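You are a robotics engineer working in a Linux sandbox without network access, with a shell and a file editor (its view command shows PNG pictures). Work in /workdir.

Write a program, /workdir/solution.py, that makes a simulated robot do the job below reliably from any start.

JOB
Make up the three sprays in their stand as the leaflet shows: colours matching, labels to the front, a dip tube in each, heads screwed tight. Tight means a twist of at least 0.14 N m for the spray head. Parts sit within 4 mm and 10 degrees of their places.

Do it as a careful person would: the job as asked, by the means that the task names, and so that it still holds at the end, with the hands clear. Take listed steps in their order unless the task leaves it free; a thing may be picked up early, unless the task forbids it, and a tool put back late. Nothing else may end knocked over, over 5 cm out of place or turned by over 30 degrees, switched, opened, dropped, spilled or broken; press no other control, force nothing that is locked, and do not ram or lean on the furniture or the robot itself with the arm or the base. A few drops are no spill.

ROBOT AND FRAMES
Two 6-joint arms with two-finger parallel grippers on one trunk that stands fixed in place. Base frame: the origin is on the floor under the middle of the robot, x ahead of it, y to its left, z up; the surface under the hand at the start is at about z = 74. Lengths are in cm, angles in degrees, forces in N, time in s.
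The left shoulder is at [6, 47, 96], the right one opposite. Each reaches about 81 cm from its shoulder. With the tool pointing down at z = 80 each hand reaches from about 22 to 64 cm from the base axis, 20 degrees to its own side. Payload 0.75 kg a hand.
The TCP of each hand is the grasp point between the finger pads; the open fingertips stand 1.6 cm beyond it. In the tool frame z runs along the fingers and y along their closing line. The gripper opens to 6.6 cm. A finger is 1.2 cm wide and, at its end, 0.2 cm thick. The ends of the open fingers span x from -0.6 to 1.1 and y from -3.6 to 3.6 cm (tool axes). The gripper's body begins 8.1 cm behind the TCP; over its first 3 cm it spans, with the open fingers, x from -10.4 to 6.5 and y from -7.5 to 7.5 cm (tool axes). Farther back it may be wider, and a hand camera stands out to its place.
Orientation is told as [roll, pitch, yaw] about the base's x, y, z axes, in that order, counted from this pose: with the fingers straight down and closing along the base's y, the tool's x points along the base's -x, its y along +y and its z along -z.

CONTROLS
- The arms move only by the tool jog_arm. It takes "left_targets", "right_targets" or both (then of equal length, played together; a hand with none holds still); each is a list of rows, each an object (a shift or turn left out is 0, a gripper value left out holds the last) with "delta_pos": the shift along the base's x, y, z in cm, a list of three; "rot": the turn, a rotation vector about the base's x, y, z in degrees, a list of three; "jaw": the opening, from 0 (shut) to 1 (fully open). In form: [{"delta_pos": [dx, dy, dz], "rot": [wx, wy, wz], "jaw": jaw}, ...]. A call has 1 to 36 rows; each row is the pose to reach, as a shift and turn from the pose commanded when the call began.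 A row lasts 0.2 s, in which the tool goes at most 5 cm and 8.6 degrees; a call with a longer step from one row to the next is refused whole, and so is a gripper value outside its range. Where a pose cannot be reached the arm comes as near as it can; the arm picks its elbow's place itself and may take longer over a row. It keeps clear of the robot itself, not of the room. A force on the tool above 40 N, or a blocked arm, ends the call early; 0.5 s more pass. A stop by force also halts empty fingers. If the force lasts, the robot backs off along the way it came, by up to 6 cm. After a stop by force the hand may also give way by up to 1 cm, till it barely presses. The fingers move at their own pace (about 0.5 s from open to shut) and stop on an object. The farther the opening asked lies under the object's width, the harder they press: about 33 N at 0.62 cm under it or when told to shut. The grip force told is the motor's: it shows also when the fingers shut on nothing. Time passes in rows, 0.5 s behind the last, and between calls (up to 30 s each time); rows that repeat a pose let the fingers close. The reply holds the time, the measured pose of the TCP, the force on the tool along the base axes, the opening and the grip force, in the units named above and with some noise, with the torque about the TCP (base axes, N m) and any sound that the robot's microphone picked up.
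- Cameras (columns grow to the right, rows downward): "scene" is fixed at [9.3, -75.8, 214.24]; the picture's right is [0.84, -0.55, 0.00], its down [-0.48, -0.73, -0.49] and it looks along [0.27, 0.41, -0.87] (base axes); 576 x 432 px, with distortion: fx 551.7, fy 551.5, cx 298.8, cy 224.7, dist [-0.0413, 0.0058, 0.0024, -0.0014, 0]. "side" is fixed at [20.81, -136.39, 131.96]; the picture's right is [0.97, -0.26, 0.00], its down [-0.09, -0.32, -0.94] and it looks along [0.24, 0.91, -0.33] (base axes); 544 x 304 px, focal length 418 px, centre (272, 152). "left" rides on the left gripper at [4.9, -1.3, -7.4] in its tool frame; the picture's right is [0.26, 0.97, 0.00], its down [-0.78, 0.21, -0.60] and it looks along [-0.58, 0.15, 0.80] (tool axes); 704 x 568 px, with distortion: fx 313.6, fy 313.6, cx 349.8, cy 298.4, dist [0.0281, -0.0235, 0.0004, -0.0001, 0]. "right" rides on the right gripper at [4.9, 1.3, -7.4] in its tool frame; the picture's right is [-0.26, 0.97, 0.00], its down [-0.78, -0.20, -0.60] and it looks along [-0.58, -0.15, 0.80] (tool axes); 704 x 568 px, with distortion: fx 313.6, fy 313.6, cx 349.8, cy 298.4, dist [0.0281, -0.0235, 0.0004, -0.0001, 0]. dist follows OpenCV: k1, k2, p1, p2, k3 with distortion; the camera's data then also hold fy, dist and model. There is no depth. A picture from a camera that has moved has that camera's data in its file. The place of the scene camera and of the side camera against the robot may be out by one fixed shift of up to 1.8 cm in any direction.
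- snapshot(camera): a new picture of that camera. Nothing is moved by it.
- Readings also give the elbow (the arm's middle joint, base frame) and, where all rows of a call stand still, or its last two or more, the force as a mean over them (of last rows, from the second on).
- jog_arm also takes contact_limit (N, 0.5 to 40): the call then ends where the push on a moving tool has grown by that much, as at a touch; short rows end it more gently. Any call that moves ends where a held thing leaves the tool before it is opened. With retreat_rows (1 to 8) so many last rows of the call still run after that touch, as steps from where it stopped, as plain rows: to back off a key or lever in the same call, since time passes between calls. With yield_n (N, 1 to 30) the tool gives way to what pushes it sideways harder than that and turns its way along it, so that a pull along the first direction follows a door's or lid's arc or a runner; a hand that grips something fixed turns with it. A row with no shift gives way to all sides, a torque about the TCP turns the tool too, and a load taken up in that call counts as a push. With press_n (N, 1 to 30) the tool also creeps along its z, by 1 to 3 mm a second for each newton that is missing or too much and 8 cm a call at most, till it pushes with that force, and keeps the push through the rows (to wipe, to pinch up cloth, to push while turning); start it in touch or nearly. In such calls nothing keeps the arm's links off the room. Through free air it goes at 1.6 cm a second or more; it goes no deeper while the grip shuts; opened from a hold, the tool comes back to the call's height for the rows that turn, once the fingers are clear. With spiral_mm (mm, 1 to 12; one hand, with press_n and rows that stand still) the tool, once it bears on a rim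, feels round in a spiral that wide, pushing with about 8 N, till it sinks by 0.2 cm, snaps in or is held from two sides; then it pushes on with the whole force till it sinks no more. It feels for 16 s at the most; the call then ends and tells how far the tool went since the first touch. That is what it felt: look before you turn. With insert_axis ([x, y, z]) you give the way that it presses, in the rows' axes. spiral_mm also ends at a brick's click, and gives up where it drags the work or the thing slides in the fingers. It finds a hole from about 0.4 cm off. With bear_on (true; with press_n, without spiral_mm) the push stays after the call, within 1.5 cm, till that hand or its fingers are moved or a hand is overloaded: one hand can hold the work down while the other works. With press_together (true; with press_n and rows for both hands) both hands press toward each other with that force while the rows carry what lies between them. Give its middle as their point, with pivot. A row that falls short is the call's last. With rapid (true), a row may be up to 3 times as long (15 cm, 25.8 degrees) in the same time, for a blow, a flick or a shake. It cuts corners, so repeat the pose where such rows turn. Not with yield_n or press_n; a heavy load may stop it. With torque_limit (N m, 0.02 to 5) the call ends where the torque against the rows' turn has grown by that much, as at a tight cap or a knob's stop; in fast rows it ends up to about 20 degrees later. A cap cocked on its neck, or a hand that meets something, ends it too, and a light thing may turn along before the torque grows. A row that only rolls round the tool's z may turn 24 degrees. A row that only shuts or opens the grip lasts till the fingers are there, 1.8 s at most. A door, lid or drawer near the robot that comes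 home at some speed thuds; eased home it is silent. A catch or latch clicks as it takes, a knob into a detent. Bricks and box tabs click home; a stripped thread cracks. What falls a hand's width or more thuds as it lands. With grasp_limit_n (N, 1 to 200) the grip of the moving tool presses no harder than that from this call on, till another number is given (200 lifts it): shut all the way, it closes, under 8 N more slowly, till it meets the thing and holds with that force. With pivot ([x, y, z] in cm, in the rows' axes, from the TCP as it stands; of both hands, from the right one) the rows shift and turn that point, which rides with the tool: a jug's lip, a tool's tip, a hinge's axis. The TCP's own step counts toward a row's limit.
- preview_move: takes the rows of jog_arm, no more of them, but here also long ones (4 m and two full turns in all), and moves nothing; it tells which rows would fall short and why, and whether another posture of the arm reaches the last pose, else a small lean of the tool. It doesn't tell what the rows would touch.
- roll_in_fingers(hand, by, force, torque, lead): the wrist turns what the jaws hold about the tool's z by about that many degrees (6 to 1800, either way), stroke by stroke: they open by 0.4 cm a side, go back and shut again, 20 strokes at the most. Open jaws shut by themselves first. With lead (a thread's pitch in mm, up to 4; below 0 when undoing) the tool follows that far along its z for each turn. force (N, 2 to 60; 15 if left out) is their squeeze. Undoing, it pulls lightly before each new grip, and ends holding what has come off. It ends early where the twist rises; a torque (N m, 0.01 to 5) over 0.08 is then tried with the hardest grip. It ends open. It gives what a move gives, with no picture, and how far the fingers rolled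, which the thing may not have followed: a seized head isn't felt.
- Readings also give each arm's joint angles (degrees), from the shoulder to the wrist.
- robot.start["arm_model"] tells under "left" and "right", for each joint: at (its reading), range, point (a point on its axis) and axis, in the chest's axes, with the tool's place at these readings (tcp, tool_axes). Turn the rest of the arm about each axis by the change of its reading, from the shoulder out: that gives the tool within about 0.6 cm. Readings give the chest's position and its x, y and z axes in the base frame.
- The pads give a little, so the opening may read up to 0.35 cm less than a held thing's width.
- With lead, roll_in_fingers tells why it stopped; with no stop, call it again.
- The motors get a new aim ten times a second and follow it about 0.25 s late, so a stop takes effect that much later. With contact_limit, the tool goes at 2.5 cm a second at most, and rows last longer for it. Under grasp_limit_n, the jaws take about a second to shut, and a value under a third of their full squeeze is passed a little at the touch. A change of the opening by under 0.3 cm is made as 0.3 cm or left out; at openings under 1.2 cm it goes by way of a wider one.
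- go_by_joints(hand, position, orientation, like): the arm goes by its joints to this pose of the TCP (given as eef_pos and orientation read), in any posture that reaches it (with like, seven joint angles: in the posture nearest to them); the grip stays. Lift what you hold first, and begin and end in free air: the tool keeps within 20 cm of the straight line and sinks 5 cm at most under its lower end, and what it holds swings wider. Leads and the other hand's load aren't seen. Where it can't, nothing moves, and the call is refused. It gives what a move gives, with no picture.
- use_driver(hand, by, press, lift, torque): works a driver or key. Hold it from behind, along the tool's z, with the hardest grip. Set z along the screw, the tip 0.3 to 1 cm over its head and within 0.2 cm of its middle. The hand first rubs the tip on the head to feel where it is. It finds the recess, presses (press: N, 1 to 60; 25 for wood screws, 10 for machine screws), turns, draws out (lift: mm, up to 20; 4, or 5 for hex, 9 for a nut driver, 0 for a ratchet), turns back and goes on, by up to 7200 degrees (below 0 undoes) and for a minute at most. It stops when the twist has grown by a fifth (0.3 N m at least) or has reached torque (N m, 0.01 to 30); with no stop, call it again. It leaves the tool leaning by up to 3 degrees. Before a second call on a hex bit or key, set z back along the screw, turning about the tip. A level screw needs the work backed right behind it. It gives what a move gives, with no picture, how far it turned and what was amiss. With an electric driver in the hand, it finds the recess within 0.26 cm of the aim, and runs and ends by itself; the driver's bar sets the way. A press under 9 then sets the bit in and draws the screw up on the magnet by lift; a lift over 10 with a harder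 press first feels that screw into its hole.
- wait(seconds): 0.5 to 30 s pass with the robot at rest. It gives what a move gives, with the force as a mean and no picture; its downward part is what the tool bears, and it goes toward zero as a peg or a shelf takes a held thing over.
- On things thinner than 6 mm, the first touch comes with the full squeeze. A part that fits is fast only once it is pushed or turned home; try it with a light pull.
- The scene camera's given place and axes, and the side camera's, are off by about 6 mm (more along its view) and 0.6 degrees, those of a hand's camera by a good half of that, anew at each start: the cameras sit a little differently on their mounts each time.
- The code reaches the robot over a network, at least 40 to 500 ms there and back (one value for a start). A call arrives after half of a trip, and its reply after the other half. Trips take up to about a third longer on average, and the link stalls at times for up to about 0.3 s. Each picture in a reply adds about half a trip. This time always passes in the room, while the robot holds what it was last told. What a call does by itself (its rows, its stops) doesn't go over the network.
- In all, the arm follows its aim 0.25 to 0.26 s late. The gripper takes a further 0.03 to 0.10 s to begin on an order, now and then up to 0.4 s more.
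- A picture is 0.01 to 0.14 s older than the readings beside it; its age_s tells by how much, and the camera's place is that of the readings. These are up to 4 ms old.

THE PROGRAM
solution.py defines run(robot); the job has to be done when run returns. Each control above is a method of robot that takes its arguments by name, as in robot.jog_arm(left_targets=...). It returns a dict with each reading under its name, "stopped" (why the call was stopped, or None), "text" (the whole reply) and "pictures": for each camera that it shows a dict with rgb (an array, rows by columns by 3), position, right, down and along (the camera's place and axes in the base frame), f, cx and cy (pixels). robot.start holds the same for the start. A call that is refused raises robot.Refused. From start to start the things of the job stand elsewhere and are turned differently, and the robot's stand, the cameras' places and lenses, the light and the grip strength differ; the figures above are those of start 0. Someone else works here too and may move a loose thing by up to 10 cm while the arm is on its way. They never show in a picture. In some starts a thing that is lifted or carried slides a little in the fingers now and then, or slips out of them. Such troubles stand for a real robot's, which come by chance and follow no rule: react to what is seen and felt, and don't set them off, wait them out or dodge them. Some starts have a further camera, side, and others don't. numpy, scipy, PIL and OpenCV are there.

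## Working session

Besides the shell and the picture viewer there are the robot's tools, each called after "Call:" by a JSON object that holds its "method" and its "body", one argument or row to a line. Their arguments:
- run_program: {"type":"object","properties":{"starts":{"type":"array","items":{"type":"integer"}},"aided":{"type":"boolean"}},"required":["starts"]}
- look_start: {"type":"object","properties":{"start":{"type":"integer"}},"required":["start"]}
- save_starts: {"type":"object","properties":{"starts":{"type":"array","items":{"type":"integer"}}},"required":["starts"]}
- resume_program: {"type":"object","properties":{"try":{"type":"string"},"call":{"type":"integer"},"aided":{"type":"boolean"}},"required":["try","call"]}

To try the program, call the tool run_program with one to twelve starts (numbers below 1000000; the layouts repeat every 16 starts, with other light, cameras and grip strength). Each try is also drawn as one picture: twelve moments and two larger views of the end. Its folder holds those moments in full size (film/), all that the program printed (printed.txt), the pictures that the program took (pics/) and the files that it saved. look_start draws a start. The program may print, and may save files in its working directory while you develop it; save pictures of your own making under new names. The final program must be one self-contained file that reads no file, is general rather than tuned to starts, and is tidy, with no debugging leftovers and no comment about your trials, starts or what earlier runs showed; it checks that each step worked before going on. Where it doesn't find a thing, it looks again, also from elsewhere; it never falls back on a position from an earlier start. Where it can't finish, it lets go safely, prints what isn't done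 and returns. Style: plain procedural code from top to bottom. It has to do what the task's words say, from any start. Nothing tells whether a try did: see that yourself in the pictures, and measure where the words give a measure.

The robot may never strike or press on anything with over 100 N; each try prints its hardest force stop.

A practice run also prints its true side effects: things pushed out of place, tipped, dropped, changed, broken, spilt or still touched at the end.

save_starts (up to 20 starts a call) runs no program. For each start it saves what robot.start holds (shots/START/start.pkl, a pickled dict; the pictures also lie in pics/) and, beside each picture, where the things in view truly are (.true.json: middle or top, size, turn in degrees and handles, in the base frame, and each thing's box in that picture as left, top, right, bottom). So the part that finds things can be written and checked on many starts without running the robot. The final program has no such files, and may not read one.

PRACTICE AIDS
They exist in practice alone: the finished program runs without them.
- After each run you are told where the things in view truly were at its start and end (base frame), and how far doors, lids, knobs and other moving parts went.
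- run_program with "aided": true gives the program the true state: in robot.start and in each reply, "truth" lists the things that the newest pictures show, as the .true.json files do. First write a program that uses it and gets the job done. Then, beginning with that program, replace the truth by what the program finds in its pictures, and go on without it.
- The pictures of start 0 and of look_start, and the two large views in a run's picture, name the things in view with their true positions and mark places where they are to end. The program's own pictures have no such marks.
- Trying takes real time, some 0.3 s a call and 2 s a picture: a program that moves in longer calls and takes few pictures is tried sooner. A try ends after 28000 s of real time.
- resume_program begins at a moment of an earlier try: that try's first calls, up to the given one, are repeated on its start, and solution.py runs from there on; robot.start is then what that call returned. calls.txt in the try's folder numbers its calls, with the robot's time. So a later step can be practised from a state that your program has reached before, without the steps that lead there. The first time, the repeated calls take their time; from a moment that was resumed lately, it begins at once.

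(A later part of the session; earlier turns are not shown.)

View /workdir/m.png

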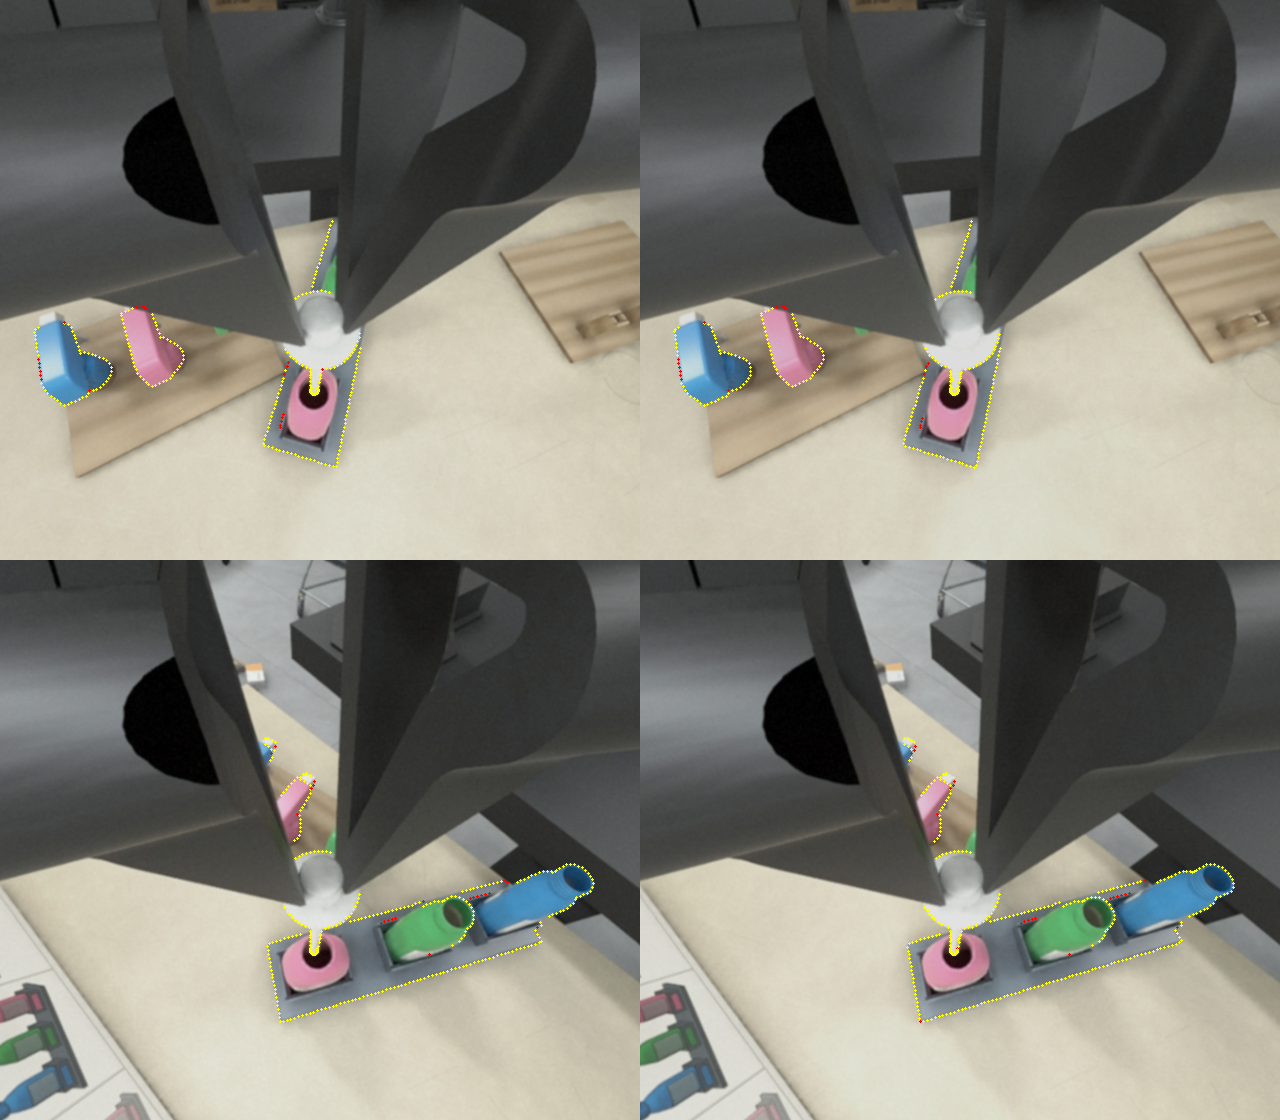

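```bash
cd /workdir && cat dev/slips.py; cat dev/off.py | head -60; cat src/p2_shapes.py
```

```text
import re,glob,sys
for f in sorted(sum((glob.glob('/workdir/runs/%s_*/notes.txt'%a) for a in sys.argv[1:]),[])):
    cur=None
    for l in open(f):
        m=re.match(r'c\d+ t\d+ carry (\w+ \w+(?: \d)?) (left|right) (\w+) to (.*) cost',l)
        if m: cur=''.join(w[0] for w in m[1].split()); info=l.strip(); h=m[2][0]
        m=re.match(r'   (#\d+ c\d+) (\w) (pick|lower<place|aim<lower<place): (.*)',l)
        if m and cur and m[2]==h:
            q=re.search(cur+r'\((\d+) ([\d.]+) ([\d.]+)\)',m[4])
            if not q or float(q[2])<.6 or float(q[3])>2.3: print(f.split('/')[3],m[1],m[3],q and q[0],'|',info[info.index('carry')+6:])
"""offline loading of the solution's parts"""
import sys,glob,pickle,os
sys.path.insert(0,'/workdir/dev')
from lm import mont
for f in sorted(glob.glob('/workdir/src/p*.py'))+['/workdir/dev/aid.py']: exec(compile(open(f).read(),f,'exec'),globals())
class Fake:
    n=0
    class Refused(Exception): pass
    def __init__(s,start): s.start=start
def loadrun(d):
    return sum((pickle.load(open(f,'rb')) for f in sorted(glob.glob('/workdir/runs/'+d+'/log*.pkl'))),[])
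def pic(l):
    p=dict(l['pic'])
    if 'jpg' in p: p['rgb']=np.ascontiguousarray(cv2.imdecode(p['jpg'],1)[...,::-1])
    return p
def beginlog(L):
    st=dict(L[0]['read']); st['pictures']={}
    base=L[0]['read']
    for h in HANDS:
        l=[l for l in L if l['cam']==h][0]; p=dict(l['pic'])
        Q=lambda r: np.array(r[h+'_joint angles'])[[0,1,3,4,5,6]]
        C=forward(h,Q(base))@inv(forward(h,Q(l['read'])))@camera_pose(p)
        p.update(position=C[:3,3],right=C[:3,0],down=C[:3,1],along=C[:3,2]); st['pictures'][h]=p
    begin(Fake(st))
_SH={}
def restore(l):
    """the model as it stood before log entry l"""
    M=l['model']; nodes.clear(); nodes.update({n:dict(d) for n,d in M['nodes'].items()}); state.update(setbacks=0); state.update(M.get('more',{}))
    state.update(robot=Fake(None),cov=M['cov'].copy(),slack=dict(M['slack']),chance=np.random.default_rng(0),truth=l.get('truth'))
    if 'read' in l: state['reading']=l['read']
    for n,d in nodes.items():
        if 'kind' in d:
            k=d['kind'],d['colour']
            for q,v in dict(tries=0,turned=0.,way=1,tight=False,undone=False).items(): d.setdefault(q,v)
            if k not in _SH: p=shape_of(*k); _SH[k]=p,shape_balls(p),shape_skin(p,d['paint'])
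            d['parts'],d['balls'],d['skin']=_SH[k]
def drawfits(view,fs,sc=1,gain=1.2,polys=()):
    im=cv2.resize((255*np.clip(view['image']/255.,0,1)**(1/gain)).astype(np.uint8),None,fx=sc,fy=sc,interpolation=cv2.INTER_CUBIC)
    for p in polys: cv2.polylines(im,[np.int32((p+.5)*sc)],True,(0,255,255))
    for f in fs:
        if f is None: continue
        for p,g in zip(f['marks']['pixel'],f['hits']):
            p=(p+.5)*sc-.5; cv2.circle(im,(int(round(p[0])),int(round(p[1]))),1,(255,255,0) if g else (255,0,0),-1)
    return im
def cropfit(view,f,sc=2,w=400,h=400,fs=None):
    S=f['marks']['pixel']; c=((S.max(0)+S.min(0))/2).astype(int); im=np.pad(drawfits(view,fs or [f],sc),((h,h),(w,w),(0,0)))
    return im[sc*c[1]+h//2:sc*c[1]+h*3//2,sc*c[0]+w//2:sc*c[0]+w*3//2][::-1,::-1]
def addall():
    add_thing('stand','stand')
    for k,c in enumerate(COLOURS): add_thing(c+' bottle','bottle',c); add_thing(c+' head','head',c); add_thing('dip tube %d'%(k+1),'tube')
# ---------------------------------------------------------------- shapes
# A shape is a list of convex parts, each with the paint that its outline is recognised by.

KINDS = ("stand", "bottle", "head", "tube")
COLOURS = ("blue", "green", "pink")
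PITCH = 11.2
POCKET_FLOOR, POCKET_TOP = 1.2, 4.2
BOTTLE_HEIGHT, TUBE_FLANGE = 14.2, 13.25
TUBE_SEAT = shift(z=BOTTLE_HEIGHT - TUBE_FLANGE)
HEAD_LOOSE, HEAD_TIGHT, THREAD = 13.4, 12.6, 720.0


def part(points, paint, labelled=False, faint=False, spacing=4.0):
    """A convex part. Its outline is sampled every so many pixels; that of a faint part is often not seen."""
    points = np.asarray(points, float)
    low, high = points.min(0), points.max(0)
    return {"points": points, "paint": paint, "labelled": labelled, "faint": faint or paint == "white", "spacing": spacing,
            "middle": (low + high) / 2, "half": (high - low) / 2, "planes": np.unique(ConvexHull(points).equations.round(5), axis=0)}


def box(xs, ys, zs):
    return np.array(list(itertools.product(xs, ys, zs)), float)


def lathe(*sections, count=32):
    """Points round the z axis; a section is (z, radius) or (z, x radius, y radius, squareness)."""
    angles = np.arange(count) * 2 * np.pi / count
    circle = np.c_[np.cos(angles), np.sin(angles)]
    rings = []
    for z, *size in sections:
        rx, ry, power = size if len(size) == 3 else (size[0], size[0], 2)
        rings.append(np.c_[np.sign(circle) * abs(circle) ** (2 / power) * (rx, ry), np.full(count, z)])
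    return np.vstack(rings)


def slab(profile, half_width, radius):
    """An outline in the x-z plane, drawn out along y, with rounded edges."""
    corners = np.array(profile, float)
    sides = np.roll(corners, -1, 0) - corners
    normals = np.c_[sides[:, 1], -sides[:, 0]] / norm(sides, axis=1)[:, None]
    mitres = normals + np.roll(normals, 1, 0)
    core = corners - radius * mitres / (mitres * normals).sum(1)[:, None]
    ball = np.delete(box(*[(-1, 0, 1)] * 3), 13, 0)
    ball *= radius / norm(ball, axis=1)[:, None]
    return np.vstack([ball + (x, y, z) for x, z in core for y in (radius - half_width, half_width - radius)])


def stand_shape():
    """x runs from the blue pocket to the pink one; the front, with the colour patches, faces -y."""
    parts = [part(box(np.linspace(-15.8, 15.8, 17), (-4, 4), (0.2, 1.05)), "grey")]
    for x, colour in zip((-PITCH, 0, PITCH), COLOURS):
        walls = np.vstack([box((-3.7, 3.7), (-2.55, 2.55), [POCKET_FLOOR]), box((-3.44, 3.44), (-2.34, 2.34), [4.15])])
        parts.append(part(walls + (x, 0, 0), "grey"))
        parts.append(part(box((x - 2.59, x + 2.59), (-2.58, -2.49), (1.87, 3.44)), colour))
    return parts


def bottle_shape(colour):
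    """The origin is under the middle of the foot; the front label faces -y."""
    body = lathe((0, 2.68, 1.63, 3), (0.17, 2.94, 1.89, 3), (8.26, 2.94, 1.89, 3), (9.28, 2.67, 1.9, 2.8),
                 (11.12, 2.01, 1.79, 2.3), (12.25, 1.37))
    return [part(body, colour, labelled=True), part(lathe((12.15, 1.29), (BOTTLE_HEIGHT, 1.29)), colour, faint=True)]


def tube_shape():
    """From the top down: plug, flange, cone, the stem in two lengths, and the tip, which is the origin."""
    return [part(lathe((13.41, 0.59), (14.4, 0.59), count=20), "white"), part(lathe((TUBE_FLANGE, 1.19), (13.41, 1.19)), "white"),
            part(lathe((12.1, 0.3), (12.8, 0.88), (TUBE_FLANGE, 0.88), count=12), None),
            part(lathe((5.4, 0.26), (12.1, 0.26), count=12), "white"), part(lathe((0, 0.26), (5.4, 0.26), count=12), "white"),
            part(lathe((0, 0.26), (0.05, 0.26), count=12), "white", spacing=0.6)]


def head_shape(colour):
    """The origin is under the middle of the collar; the nozzle points along -x."""
    profile = [(3.7, 3.47), (2.56, 6.13), (1.75, 6.63), (-3.95, 7.0), (-3.93, 4.93), (-1.19, 3.97)]
    return [part(lathe((0, 1.72), (2.8, 1.72), (3.3, 1.26)), colour), part(lathe((3.2, 1.16), (4.4, 1.16), count=24), colour),
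            part(slab(profile, 1.15, 0.36), colour),
            part(slab([(-3.9, 5.22), (-3.9, 6.72), (-5.17, 6.72), (-5.17, 5.22)], 0.74, 0.2), "white"),
            part(box((-3.9, -2.4), (-0.65, 0.65), (0.5, 4.8)), None)]


FINGER = [part([(0.83, 0, 1.5), (-0.16, 0, 1.5), (0.83, 0.16, 1.5), (-0.16, 0.16, 1.5),
                (-2.02, 0.49, -4), (1.8, 1.91, -3), (-2.02, 1.99, -4), (1.8, 0.49, -3)], "black"),
          part(lathe((0.8, 2.05), (3.8, 2.05), count=12)[:, [0, 2, 1]] + (0.9, 0, -5.55), None),
          part(np.vstack([box([0.9], (0.8, 3.8), [-5.5]), box([-3.4], (0.7, 4.5), [-7]), box([-2], (0.5, 2), [-4])]), None)]
PALM = part(np.vstack([box((-10.4, 6.5), (-7.5, 7.5), (-8.1, -11)), box((-5, 5), (-5, 5), [-24])]), None)
DECK = part(box(np.linspace(-15, 18, 8), np.linspace(-62, 62, 32), (78, 83.5)), None)


def finger_shape(gap):
    return [{**piece, "points": (piece["points"] + (0, gap / 2, 0)) * (1, side, 1),
             "planes": (piece["planes"] - np.outer(piece["planes"][:, 1], (0, 0, 0, gap / 2))) * (1, side, 1, 1)}
            for side in (-1, 1) for piece in FINGER]


def shape_of(kind, colour=None):
    if kind == "stand":
        return stand_shape()
    if kind == "tube":
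        return tube_shape()
    return bottle_shape(colour) if kind == "bottle" else head_shape(colour)


def hand_balls(gap):
    """Balls (x, y, z, radius) that cover a gripper, in its tool frame."""
    fingers = [(x, side * (gap / 2 + y), z, radius) for side in (-1, 1) for x, y, z, radius in
               ((0.33, 0.1, 1.1, 0.5), (0.3, 0.3, 0.2, 0.7), (0.2, 0.6, -1.2, 1.1), (0, 1.1, -3, 1.8), (0, 1.9, -5.5, 2.6))]
    body = [(x, y, -9.6, 2.3) for x in (-9, -6, -3, 0, 2.5, 5) for y in (-6, -3, 0, 3, 6) if x > -7 or abs(y) < 4]
    return np.array(fingers + body + [(4.9, 0, -7.4, 2.3), (-7, 0, -12.5, 3), (0, 0, -13, 5), (0, 0, -17, 4), (0, 0, -20, 4)])


def shape_balls(parts):
    """Small balls that fill the parts' bounding boxes."""
    balls = []
    for piece in parts:
        radius = min(0.8, piece["half"].min())
        spans = [np.linspace(-h, h, 1 + math.ceil(h - 0.2)) if h > 0.2 else [0] for h in piece["half"] - radius]
        balls += [(*(piece["middle"] + point), radius) for point in box(*spans)]
    return np.array(balls)


def shape_skin(parts, paint, count=150):
    """Points spread over the parts of one paint, and normals as long as the area that each stands for."""
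    hulls = [ConvexHull(piece["points"]) for piece in parts if piece["paint"] == paint]
    corners = np.vstack([hull.points[hull.simplices] for hull in hulls])
    normals = np.vstack([hull.equations[:, :3] for hull in hulls])
    areas = np.cumsum(norm(np.cross(corners[:, 1] - corners[:, 0], corners[:, 2] - corners[:, 0]), axis=1) / 2)
    chosen = np.searchsorted(areas, (np.arange(count) + 0.5) / count * areas[-1])
    shares = np.random.default_rng(0).dirichlet((1, 1, 1), count)
    return (corners[chosen] * shares[:, :, None]).sum(1), normals[chosen] * areas[-1] / count
```

```bash
cd /workdir && cat src/p6s_survey.py src/p5_motion.py
```

```text
# ---------------------------------------------------------------- finding things

SURVEY = {"left": ((40, 44, 109, -90), (28, 36, 107, -20), (34, 26, 109, -65), (33, 15, 109, 0)),
          "right": ((34, -55, 104, 90), (27, -42, 106, 10), (30, -28, 108, 35), (34, -15, 109, 20))}
# The ways in which a thing can rest, over the table top, and how far its tilt and height may differ from them.
# Those with a tilt of over 10 degrees are for a thing that has fallen against something.
RESTS = {"stand": [(EYE, 0.1, 0.03)],
         "bottle": [(shift(z=0.7), 0.7, 0.4), (shift(z=2) @ turn(0, 90), 3, 0.3), (shift(z=3) @ turn(1, 90), 3, 0.3),
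                    (shift(z=3.8) @ turn(0, 90), 13, 1.3), (shift(z=1.5) @ turn(0, 35), 15, 1.2)],
         "head": [(shift(z=2.2), 0.7, 0.15), (shift(z=0.3), 1, 0.4)]
         + [(shift(z=z) @ turn(0, side), tilt, tilt / 12) for side in (95, -95) for z, tilt in ((1.8, 5), (3, 18))],
         "tube": [(shift(z=0.8), 1, 0.1), (shift(z=0.4) @ turn(0, 86), 3, 0.4), (shift(z=1.5) @ turn(0, 70), 15, 1.5)]}


def add_thing(name, kind, colour=None):
    parts = shape_of(kind, colour)
    paint = colour or ("grey" if kind == "stand" else "white")
    add_node(name, None, EYE, np.ones(6), kind=kind, colour=colour, paint=paint, parts=parts, balls=shape_balls(parts),
             skin=shape_skin(parts, paint), found=False, front=0, turned=0.0, way=1, tight=False, undone=False)


def filled(view, polygons, margin):
    mask = np.zeros(view["image"].shape[:2], np.uint8)
    for polygon in polygons:
        cv2.fillConvexPoly(mask, np.int32(np.clip(polygon, -20000, 20000)), 1)
    return cv2.dilate(mask, np.ones((2 * margin + 1,) * 2, np.uint8)) > 0


def evidence(view, paint):
    """For each pixel, from 1 where it shows a thing of this paint that is not yet known, to -1 where it shows the table."""
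    like, bare, others = likeness(paint, view["image"]), likeness("table or wood", view["image"]), screens(view)
    if paint == "white":
        like = np.clip(like - 2 * ramp(cv2.blur(like, (61, 61)), 0.15, 0.4), 0, 1)
    if paint == "grey":
        top = cv2.findNonZero(cv2.erode(np.uint8(bare > 0.5), np.ones((9, 9), np.uint8)))
        like = like * filled(view, [] if top is None else [cv2.convexHull(top)], 4)
    out = like - (1 - like) * (0.25 + 0.75 * bare)
    out[filled(view, [polygon for _, _, polygon in others], 4) & (out < 0)] = 0
    out[filled(view, [polygon for piece, _, polygon in others if paint in (piece["paint"], "white", "grey")], 4)] = 0
    return np.pad(cv2.GaussianBlur(out, (0, 0), 1.5)[1:-1, 1:-1], 1)


def coverage(view, votes, skin, poses):
    """The sum of the votes under a shape, for each of its poses."""
    poses = (inv(world(view["camera"])) @ poses).astype(np.float32)
    points = poses[:, :3, :3] @ np.float32(skin[0].T) + poses[:, :3, 3:]
    depth = np.maximum(points[:, 2], 3)
    areas = np.maximum(-(poses[:, :3, :3] @ np.float32(skin[1].T) * points).sum(1), 0) / depth ** 3
    columns, rows = (np.clip(points[:, k] / depth * view["lens"][k, k] + view["lens"][k, 2] + 0.5, 0, votes.shape[1 - k] - 1).astype(int)
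                     for k in (0, 1))
    return (votes[rows, columns] * areas).sum(1) * view["lens"][0, 0] ** 2


def search(view, votes, skin, rest):
    """The place and turn on the table at which a resting shape collects the most votes, or None."""
    chance, camera, count = state["chance"], world(view["camera"]), 1500
    rows, columns = np.nonzero(votes > 0.5)
    if len(rows) < 25:
        return None
    rest = shift(*-apply(rest, skin[0].mean(0))[:2], TABLE) @ rest
    pixels = chance.choice(np.c_[columns, rows, np.ones(len(rows))], count)
    rays = pixels @ inv(view["lens"]).T @ camera[:3, :3].T
    yaws, anchors = chance.uniform(0, 360, count), apply(rest, chance.choice(skin[0], count))
    hits = camera[:3, 3] + rays * (anchors[:, 2:] - camera[2, 3]) / np.minimum(rays[:, 2:], -0.01)
    guesses = np.c_[(hits - (turn(2, yaws)[:, :3, :3] @ anchors[:, :, None])[:, :, 0])[:, :2], yaws]
    for spread in (1.2, 0.7, 0.4, 0.2, 0):
        guesses = guesses[(abs(guesses[:, :2] - (41, -10)) < (22, 66)).all(1)]
        if not len(guesses):
            return None
        poses = turn(2, guesses[:, 2]) @ rest
        poses[:, :2, 3] += guesses[:, :2]
        scores = coverage(view, votes, skin, poses)
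        guesses = np.repeat(guesses[np.argsort(-scores)[:15]], 20, 0)
        guesses += chance.normal(size=guesses.shape) * spread * (1, 1, 15) * (np.arange(len(guesses)) % 20 > 0)[:, None]
    return poses[scores.argmax()] if scores.max() > 20 else None


def support(name, views, reach=36):
    """Track a thing through views. Returns by how many its outline points found outnumber those missed."""
    balance = 0
    for view in views:
        take_reading(view["reading"])
        result = track(view, name, reach)
        if result:
            balance += result["good"] * (result["surprise"] < 6) - result["missed"]
    return balance


def seats(name):
    """The places that a thing is made for and that are free, as the parent and the pose in it."""
    kind, colour = nodes[name]["kind"], nodes[name]["colour"]
    if kind == "bottle" and "stand" in things():
        return [("stand", shift((COLOURS.index(colour) - 1) * PITCH, 0, POCKET_FLOOR))]
    standing = [bottle for bottle in things("bottle") if nodes[bottle]["parent"] == "stand"]
    if kind == "tube":
        return [(bottle, TUBE_SEAT) for bottle in standing if family(bottle) == [bottle]]
    return [(bottle, shift(z=HEAD_LOOSE)) for bottle in standing if kind == "head" and nodes[bottle]["colour"] == colour]


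def find(name, views):
    """Search views for a thing, and keep the guess that all of them bear out best."""
    nodes[name].update(found=False, front=0)
    before, guesses, best = remember(), [], (25, None)
    for view in views:
        take_reading(view["reading"])
        votes, memory = evidence(view, nodes[name]["paint"]), remember()
        for rest, tilt, height in RESTS[nodes[name]["kind"]]:
            pose = search(view, votes, nodes[name]["skin"], rest)
            if pose is not None:
                reset_node(name, None, pose, np.zeros(6))
                unsettle(name, shift(*middle(name)), (tilt, tilt, 15, 3, 3, height))
                nodes[name]["found"] = True
                guesses.append((support(name, [view], 9), 0.6 if tilt > 10 else 1, view, remember()))
                recall(memory)
    guesses = sorted((guess for guess in guesses if guess[0] > 0), key=lambda guess: -guess[0] * guess[1])[:7]
    for parent, pose in seats(name):
        for yaw in range(0, 360, 30) if nodes[name]["kind"] == "head" else [0]:
            reset_node(name, parent, pose @ turn(2, yaw), (1, 1, 10, 0.15, 0.15, 0.3 if nodes[name]["kind"] == "head" else 0.05))
            nodes[name]["found"] = True
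            guesses.append((0, 1.5, {"hand": "right"}, remember()))
    for balance, weight, first, memory in guesses:
        recall(memory)
        balance += support(name, sorted((view for view in views if view is not first), key=lambda view: view["hand"] != first["hand"]))
        if balance * weight > best[0]:
            best = balance * weight, remember()
    recall(best[1] or before)


def chart(views):
    """Map where the table is bare, and how high boards and the leaflet stand on it."""
    bare, low, white = np.zeros((3, len(CELLS)), bool)
    for view in views:
        take_reading(view["reading"])
        pixels, shown = locate(view, CELLS)
        image, hidden = cv2.blur(view["image"], (3, 3)), filled(view, [polygon for _, _, polygon in screens(view)], 2)
        shown[shown] = ~hidden[tuple(np.int32(pixels[shown, ::-1].T))]
        for cells, paint in ((bare, "table"), (low, "table or wood"), (white, "white")):
            cells[shown] |= likeness(paint, sample(image, pixels[shown])) > 0.8
    bare, low, white = (cells.reshape(CHART_SIZE) for cells in (bare, low, white))
    bare, low = ndimage.binary_opening(bare, np.ones((2, 2))), ndimage.binary_opening(low, np.ones((3, 3)))
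    within = (CELLS[:, 0] > 45).reshape(CHART_SIZE) & (low.sum(0) > 8)
    leaflet = ndimage.binary_opening(ndimage.binary_closing(white & within, np.ones((5, 5))) & ~low, np.ones((4, 4)))
    heights = ndimage.maximum_filter(np.minimum(2.2 * np.cumsum(leaflet, 0), 28), 3)
    for board in patches(ndimage.binary_opening(low & ~bare, np.ones((2, 2)))):
        heights = np.maximum(heights, 0.8 * board)
    free = next(patches(bare), bare) & (heights == 0)
    state.update(heights=heights, free=ndimage.distance_transform_edt(np.pad(free, 1))[1:-1, 1:-1] - 0.5)


def patches(cells):
    """The large connected patches of cells, the largest first, each filled out to its convex hull."""
    labels = ndimage.label(cells)[0]
    sizes = np.bincount(labels.ravel())[1:]
    for label in np.argsort(-sizes)[:(sizes > 25).sum()] + 1:
        hull = cv2.convexHull(cv2.findNonZero(np.uint8(labels == label)))
        yield cv2.fillConvexPoly(np.zeros(CHART_SIZE, np.uint8), hull, 1) > 0


def take_stock(views):
    """Find the things that are not known, or that the views show to be no longer where they were."""
    reading, names = state["reading"], [name for kind in KINDS for name in nodes if nodes[name].get("kind") == kind]
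    for name in names:
        if name in things() and nodes[name]["parent"] not in HANDS:
            memory = remember()
            loosen(name, 2, 0.3)
            if support(name, views) < (-30 if nodes[name]["parent"] else -5):
                recall(memory)
                nodes[name]["found"] = False
    # Bottles hide each other, so each is sought once more when the others are known.
    missing = [name for name in names if not nodes[name]["found"]]
    for name in sorted(missing + [name for name in missing if nodes[name]["kind"] == "bottle"], key=lambda name: KINDS.index(nodes[name]["kind"])):
        find(name, views)
        if nodes[name]["front"] < 0:
            flip(name)
    chart(views)
    take_reading(reading)


def survey():
    """Look over the table with both hands; from somewhat other places each time."""
    views = []
    for hand in HANDS:
        park(OTHER[hand])
        for place in SURVEY[hand]:
            *place, yaw = place + (variety(4) - variety(4)) * (1.3, 2.2, 0.4, 9)
            pose = shift(*place) @ turn(2, yaw) @ DOWN
            q = posture(hand, pose)
            if leeway(q) > 0 and clearance(hand, q, np.vstack([hand_balls(OPEN)] + carried(hand))) > 1.5 and route(hand, q):
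                travel(hand, pose)
                views.append(photograph(hand))
    take_stock(views)


# ---------------------------------------------------------------- motion

PLAY = np.array([0.2, 1.2, 0.35, 0.2, 0.2, 0.22])
JOINT_SWEEP = np.array([0.9, 0.9, 0.7, 0.3, 0.35, 0.15])
OPEN, FINGERTIP = 6.6, 1.6
CHART_SIZE = (70, 150)
CELLS = box(15 + np.arange(CHART_SIZE[0]), np.arange(CHART_SIZE[1]) - 90, [TABLE])


def sag(q):
    """How far the joints hang behind their aim under the arm's weight."""
    reach = UPPER_ARM * math.sin(math.radians(q[1] + CRANK)) + FOREARM * math.sin(math.radians(q[1] + q[2]))
    return np.array([0, 0.037 * reach - 0.35, 0, 0, 0.15, 0])


def posture(hand, pose):
    """The joint readings at which the tool truly is at a pose, or at each of an array of poses."""
    return inverse(hand, pose @ inv(nodes[hand]["pose"])) - nodes[hand + " arm"]["offset"]


def leeway(postures):
    """How far a posture stays from the joints' limits; below zero where it can't be reached."""
    return np.nan_to_num(np.minimum(postures - JOINT_LOW, JOINT_HIGH - postures).min(-1), nan=-99)


def load_balls(name, in_tool):
    balls = nodes[name]["balls"]
    return np.c_[apply(in_tool, balls[:, :3]), balls[:, 3]]


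def carried(hand):
    return [load_balls(name, inv(world(hand)) @ world(name)) for name in things() if hand in lineage(name)]


def arm_balls(hand, postures, balls):
    """Centres and radii of the balls given in the tool frame, then of those that cover the arm."""
    frames = arm_frames(hand, np.atleast_2d(postures) + nodes[hand + " arm"]["offset"])
    tool = frames[6] @ nodes[hand]["pose"]
    centres = balls[:, :3] @ tool[:, :3, :3].transpose(0, 2, 1) + tool[:, None, :3, 3]
    shoulder, elbow, wrist = (frames[i][:, None, :3, 3] for i in (1, 2, 4))
    share = np.linspace(0, 0.85, 6)[:, None]
    links = [elbow + share * (wrist - elbow), elbow + share[1:] * (shoulder - elbow)]
    return np.concatenate([centres] + links, 1), np.r_[balls[:, 3], np.full(11, 4.5)]


def cells_at(points):
    return tuple(np.clip(np.rint(points[..., k] - CELLS[0, k]), 0, CHART_SIZE[k] - 1).astype(int) for k in (0, 1))


def ground(points):
    return TABLE + state["heights"][cells_at(points)]


def box_distance(piece, points):
    out = abs(points - piece["middle"]) - piece["half"]
    return norm(np.maximum(out, 0), axis=-1) + np.minimum(out.max(-1), 0)


def room(centres, radii, ignore=()):
    """For each set of balls, the least distance to the robot's deck, to the table and to the things on it."""
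    least = box_distance(DECK, centres) - 1
    if TABLE not in ignore:
        least = np.minimum(least, centres[..., 2] - ground(centres))
    for name in things():
        if name not in ignore and not set(lineage(name)) & {*HANDS}:
            local = apply(inv(world(name)), centres)
            least = np.min([least] + [box_distance(piece, local) for piece in nodes[name]["parts"]], 0)
    return (least - radii).min(-1)


def clearance(hand, postures, balls, ignore=(), alone=False):
    centres, radii = arm_balls(hand, postures, balls)
    least = room(centres, radii, ignore)
    if not alone:
        other = OTHER[hand]
        far, far_radii = arm_balls(other, joints(other), np.vstack([hand_balls(OPEN)] + carried(other)))
        apart = (cdist(centres.reshape(-1, 3), far[0]) - far_radii).min(1).reshape(len(centres), -1) - radii
        least = np.minimum(least, apart.min(1) - 2)
    return least


def sweep(first, second):
    return norm((second - first) * JOINT_SWEEP)


def route(hand, goal, margin=2.0):
    """Postures that lead to goal with room to spare, or None. Near the ends, the room that these have is enough."""
    balls = np.vstack([hand_balls(finger_gap(hand))] + carried(hand))
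    ends = np.array([joints(hand), goal])
    at_ends, grace = clearance(hand, ends, balls), 0

    def is_clear(postures):
        from_ends = cdist(postures * JOINT_SWEEP, ends * JOINT_SWEEP)
        needed = np.minimum((at_ends - 0.25 + 0.15 * np.maximum(from_ends - grace, 0)).min(1), margin)
        return clearance(hand, postures, balls) >= needed

    def is_open(first, second):
        between = np.linspace(first, second, 2 + int(sweep(first, second) / 1.5))
        return is_clear(between[::6]).all() and is_clear(between).all()

    if is_open(*ends):
        return [goal]
    stops = []
    for pose in forward(hand, ends + nodes[hand + " arm"]["offset"]):
        inward = (SHOULDER[hand] - pose[:3, 3]) * (1, 1, 0) / norm((SHOULDER[hand] - pose[:3, 3])[:2])
        stops += [posture(hand, shift(*(back * inward + (0, 0, up))) @ pose) for up in (0, 3, 6, 10, 15, 20) for back in (0, 4, 10)]
    stops = [q for q in stops if leeway(q) > 0]
    for count, spread, grace in ((25, 8, 0), (50, 15, 8), (80, 30, 16)):
        guesses = np.linspace(*ends, count) + state["chance"].normal(size=(count, 6)) * spread * (0.7, 1, 1, 1, 1.2, 1.5)
        stops += list(np.clip(guesses, JOINT_LOW + 2, JOINT_HIGH - 2))
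        stops = [q for q, clear in zip(stops, is_clear(np.array(stops))) if clear]
        points = np.array([*ends, *stops])
        cost = cdist(points * JOINT_SWEEP, points * JOINT_SWEEP)
        queue, done, checks = [(0.0, 0.0, (0,))], set(), 0
        while queue and checks < 2500:
            _, spent, path = heapq.heappop(queue)
            if path[-1] in done:
                continue
            checks += 1
            if len(path) > 1 and not is_open(points[path[-2]], points[path[-1]]):
                continue
            if path[-1] == 1:
                return list(points[list(path[1:])])
            done.add(path[-1])
            for k in set(range(len(points))) - done:
                total = spent + cost[path[-1], k] + 3
                heapq.heappush(queue, (total + 1.5 * cost[k, 1], total, path + (k,)))
    return None


def jog(hand, postures, pace=4.0, gap=None, touch=False, first_rows=(), **options):
    """Drive the arm through postures at pace cm a row, leading each joint by its play.

    Returns why the robot stopped early, or None."""
    path = [joints(hand)]
    for q in postures:
        path += list(np.linspace(path[-1], q, 2 + int(sweep(path[-1], q) / 0.3))[1:])
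    slack, aims = state["slack"][hand], []
    for before, q in zip(path[:1] + path, path):
        slack = np.clip(slack - 10 * (q - before), -PLAY, PLAY) if aims else slack
        aims.append(q - sag(q) - slack)
    poses, kept = forward(hand, np.array(aims)), [0]
    for k in range(2, len(aims)):
        step = difference(poses[kept[-1]], poses[k])
        if norm(forward(hand, path[k])[:3, 3] - forward(hand, path[kept[-1]])[:3, 3]) > pace \
                or norm(step[3:]) > 4.8 or norm(step[:3]) > 8.2 or sweep(path[kept[-1]], path[k]) > 2 * pace:
            kept.append(k - 1)
    kept.append(len(aims) - 1)
    for first in range(0, len(kept) - 1, 35):
        chunk = kept[first:first + 36]
        rows = [{"delta_pos": (poses[k] - poses[chunk[0]])[:3, 3].tolist(),
                 "rot": rotation_vector(poses[k][:3, :3] @ poses[chunk[0]][:3, :3].T).tolist()} for k in chunk[1:]]
        if gap is not None:
            rows[0]["jaw"] = gap / OPEN
        reply = state["robot"].jog_arm(**{hand + "_targets": [*first_rows, *rows]}, **options)
        take_reading(reply)
        if reply["stopped"] or "out of reach" in reply["text"]:
            state["slack"] = {side: -sag(joints(side)) for side in HANDS}
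            return reply["stopped"] or "out of reach"
    moved = abs(joints(hand) - path[0]) > 0.25
    left_over = joints(hand) - sag(joints(hand)) - aims[-1]
    state["slack"][hand] = left_over if touch else np.where(moved, slack, np.clip(left_over, -PLAY, PLAY))
    return None


def straight(first, second):
    """Poses along the straight way between two poses of the tool."""
    step = difference(first, second)
    count = 1 + int(max(norm(step[3:]), norm(step[:3]) / 5))
    return np.array([first @ nudge(step * k / count) for k in range(1, count + 1)])


def follow(hand, poses, pace=2.0, **options):
    postures = posture(hand, poses)
    if leeway(postures).min() < -6 or any(sweep(*pair) > 12 for pair in zip([joints(hand), *postures], postures)):
        raise Trouble("the way is out of the %s arm's reach" % hand)
    return jog(hand, postures, pace, **options)


def slide(hand, pose, pace=2.0, **options):
    return follow(hand, straight(world(hand), pose), pace, **options)


def is_at(hand, pose, within):
    """Whether the tool is near a pose; the height of a held thing matters less than its place."""
    error = (pose - world(hand))[:3, 3] * (1, 1, 0.4 if held(hand) else 1)
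    return norm(error) < within and norm(difference(world(hand), pose)[:3]) < 0.6 + 3 * within


def settle(hand, pose, within=0.15):
    """Go straight to pose and take out what the soft joints leave over."""
    for _ in range(3):
        if slide(hand, pose):
            raise Trouble("the %s hand met something" % hand)
        if is_at(hand, pose, within):
            break


def travel(hand, pose, gap=None):
    """Go to a pose by a clear way."""
    goal = posture(hand, pose)
    postures = route(hand, goal) if leeway(goal) > -6 else None
    if postures is None:
        raise Trouble("no clear way for the %s hand" % hand)
    if jog(hand, postures, 2.5 if held(hand) else 4.0, gap):
        raise Trouble("the %s hand was stopped on its way" % hand)


def park(hand):
    parked = shift(28, SHOULDER[hand][1], 106) @ DOWN
    if norm(difference(world(hand), parked)[3:]) > 3:
        travel(hand, parked)


def relax(hand):
    """Take the aim back to where the hand is, so that it no longer pushes."""
    jog(hand, [joints(hand)])


def set_fingers(hand, gap, force=200):
    row = {"jaw": gap / OPEN}
    take_reading(state["robot"].jog_arm(**{hand + "_targets": [row] * 3}, grasp_limit_n=force))
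```

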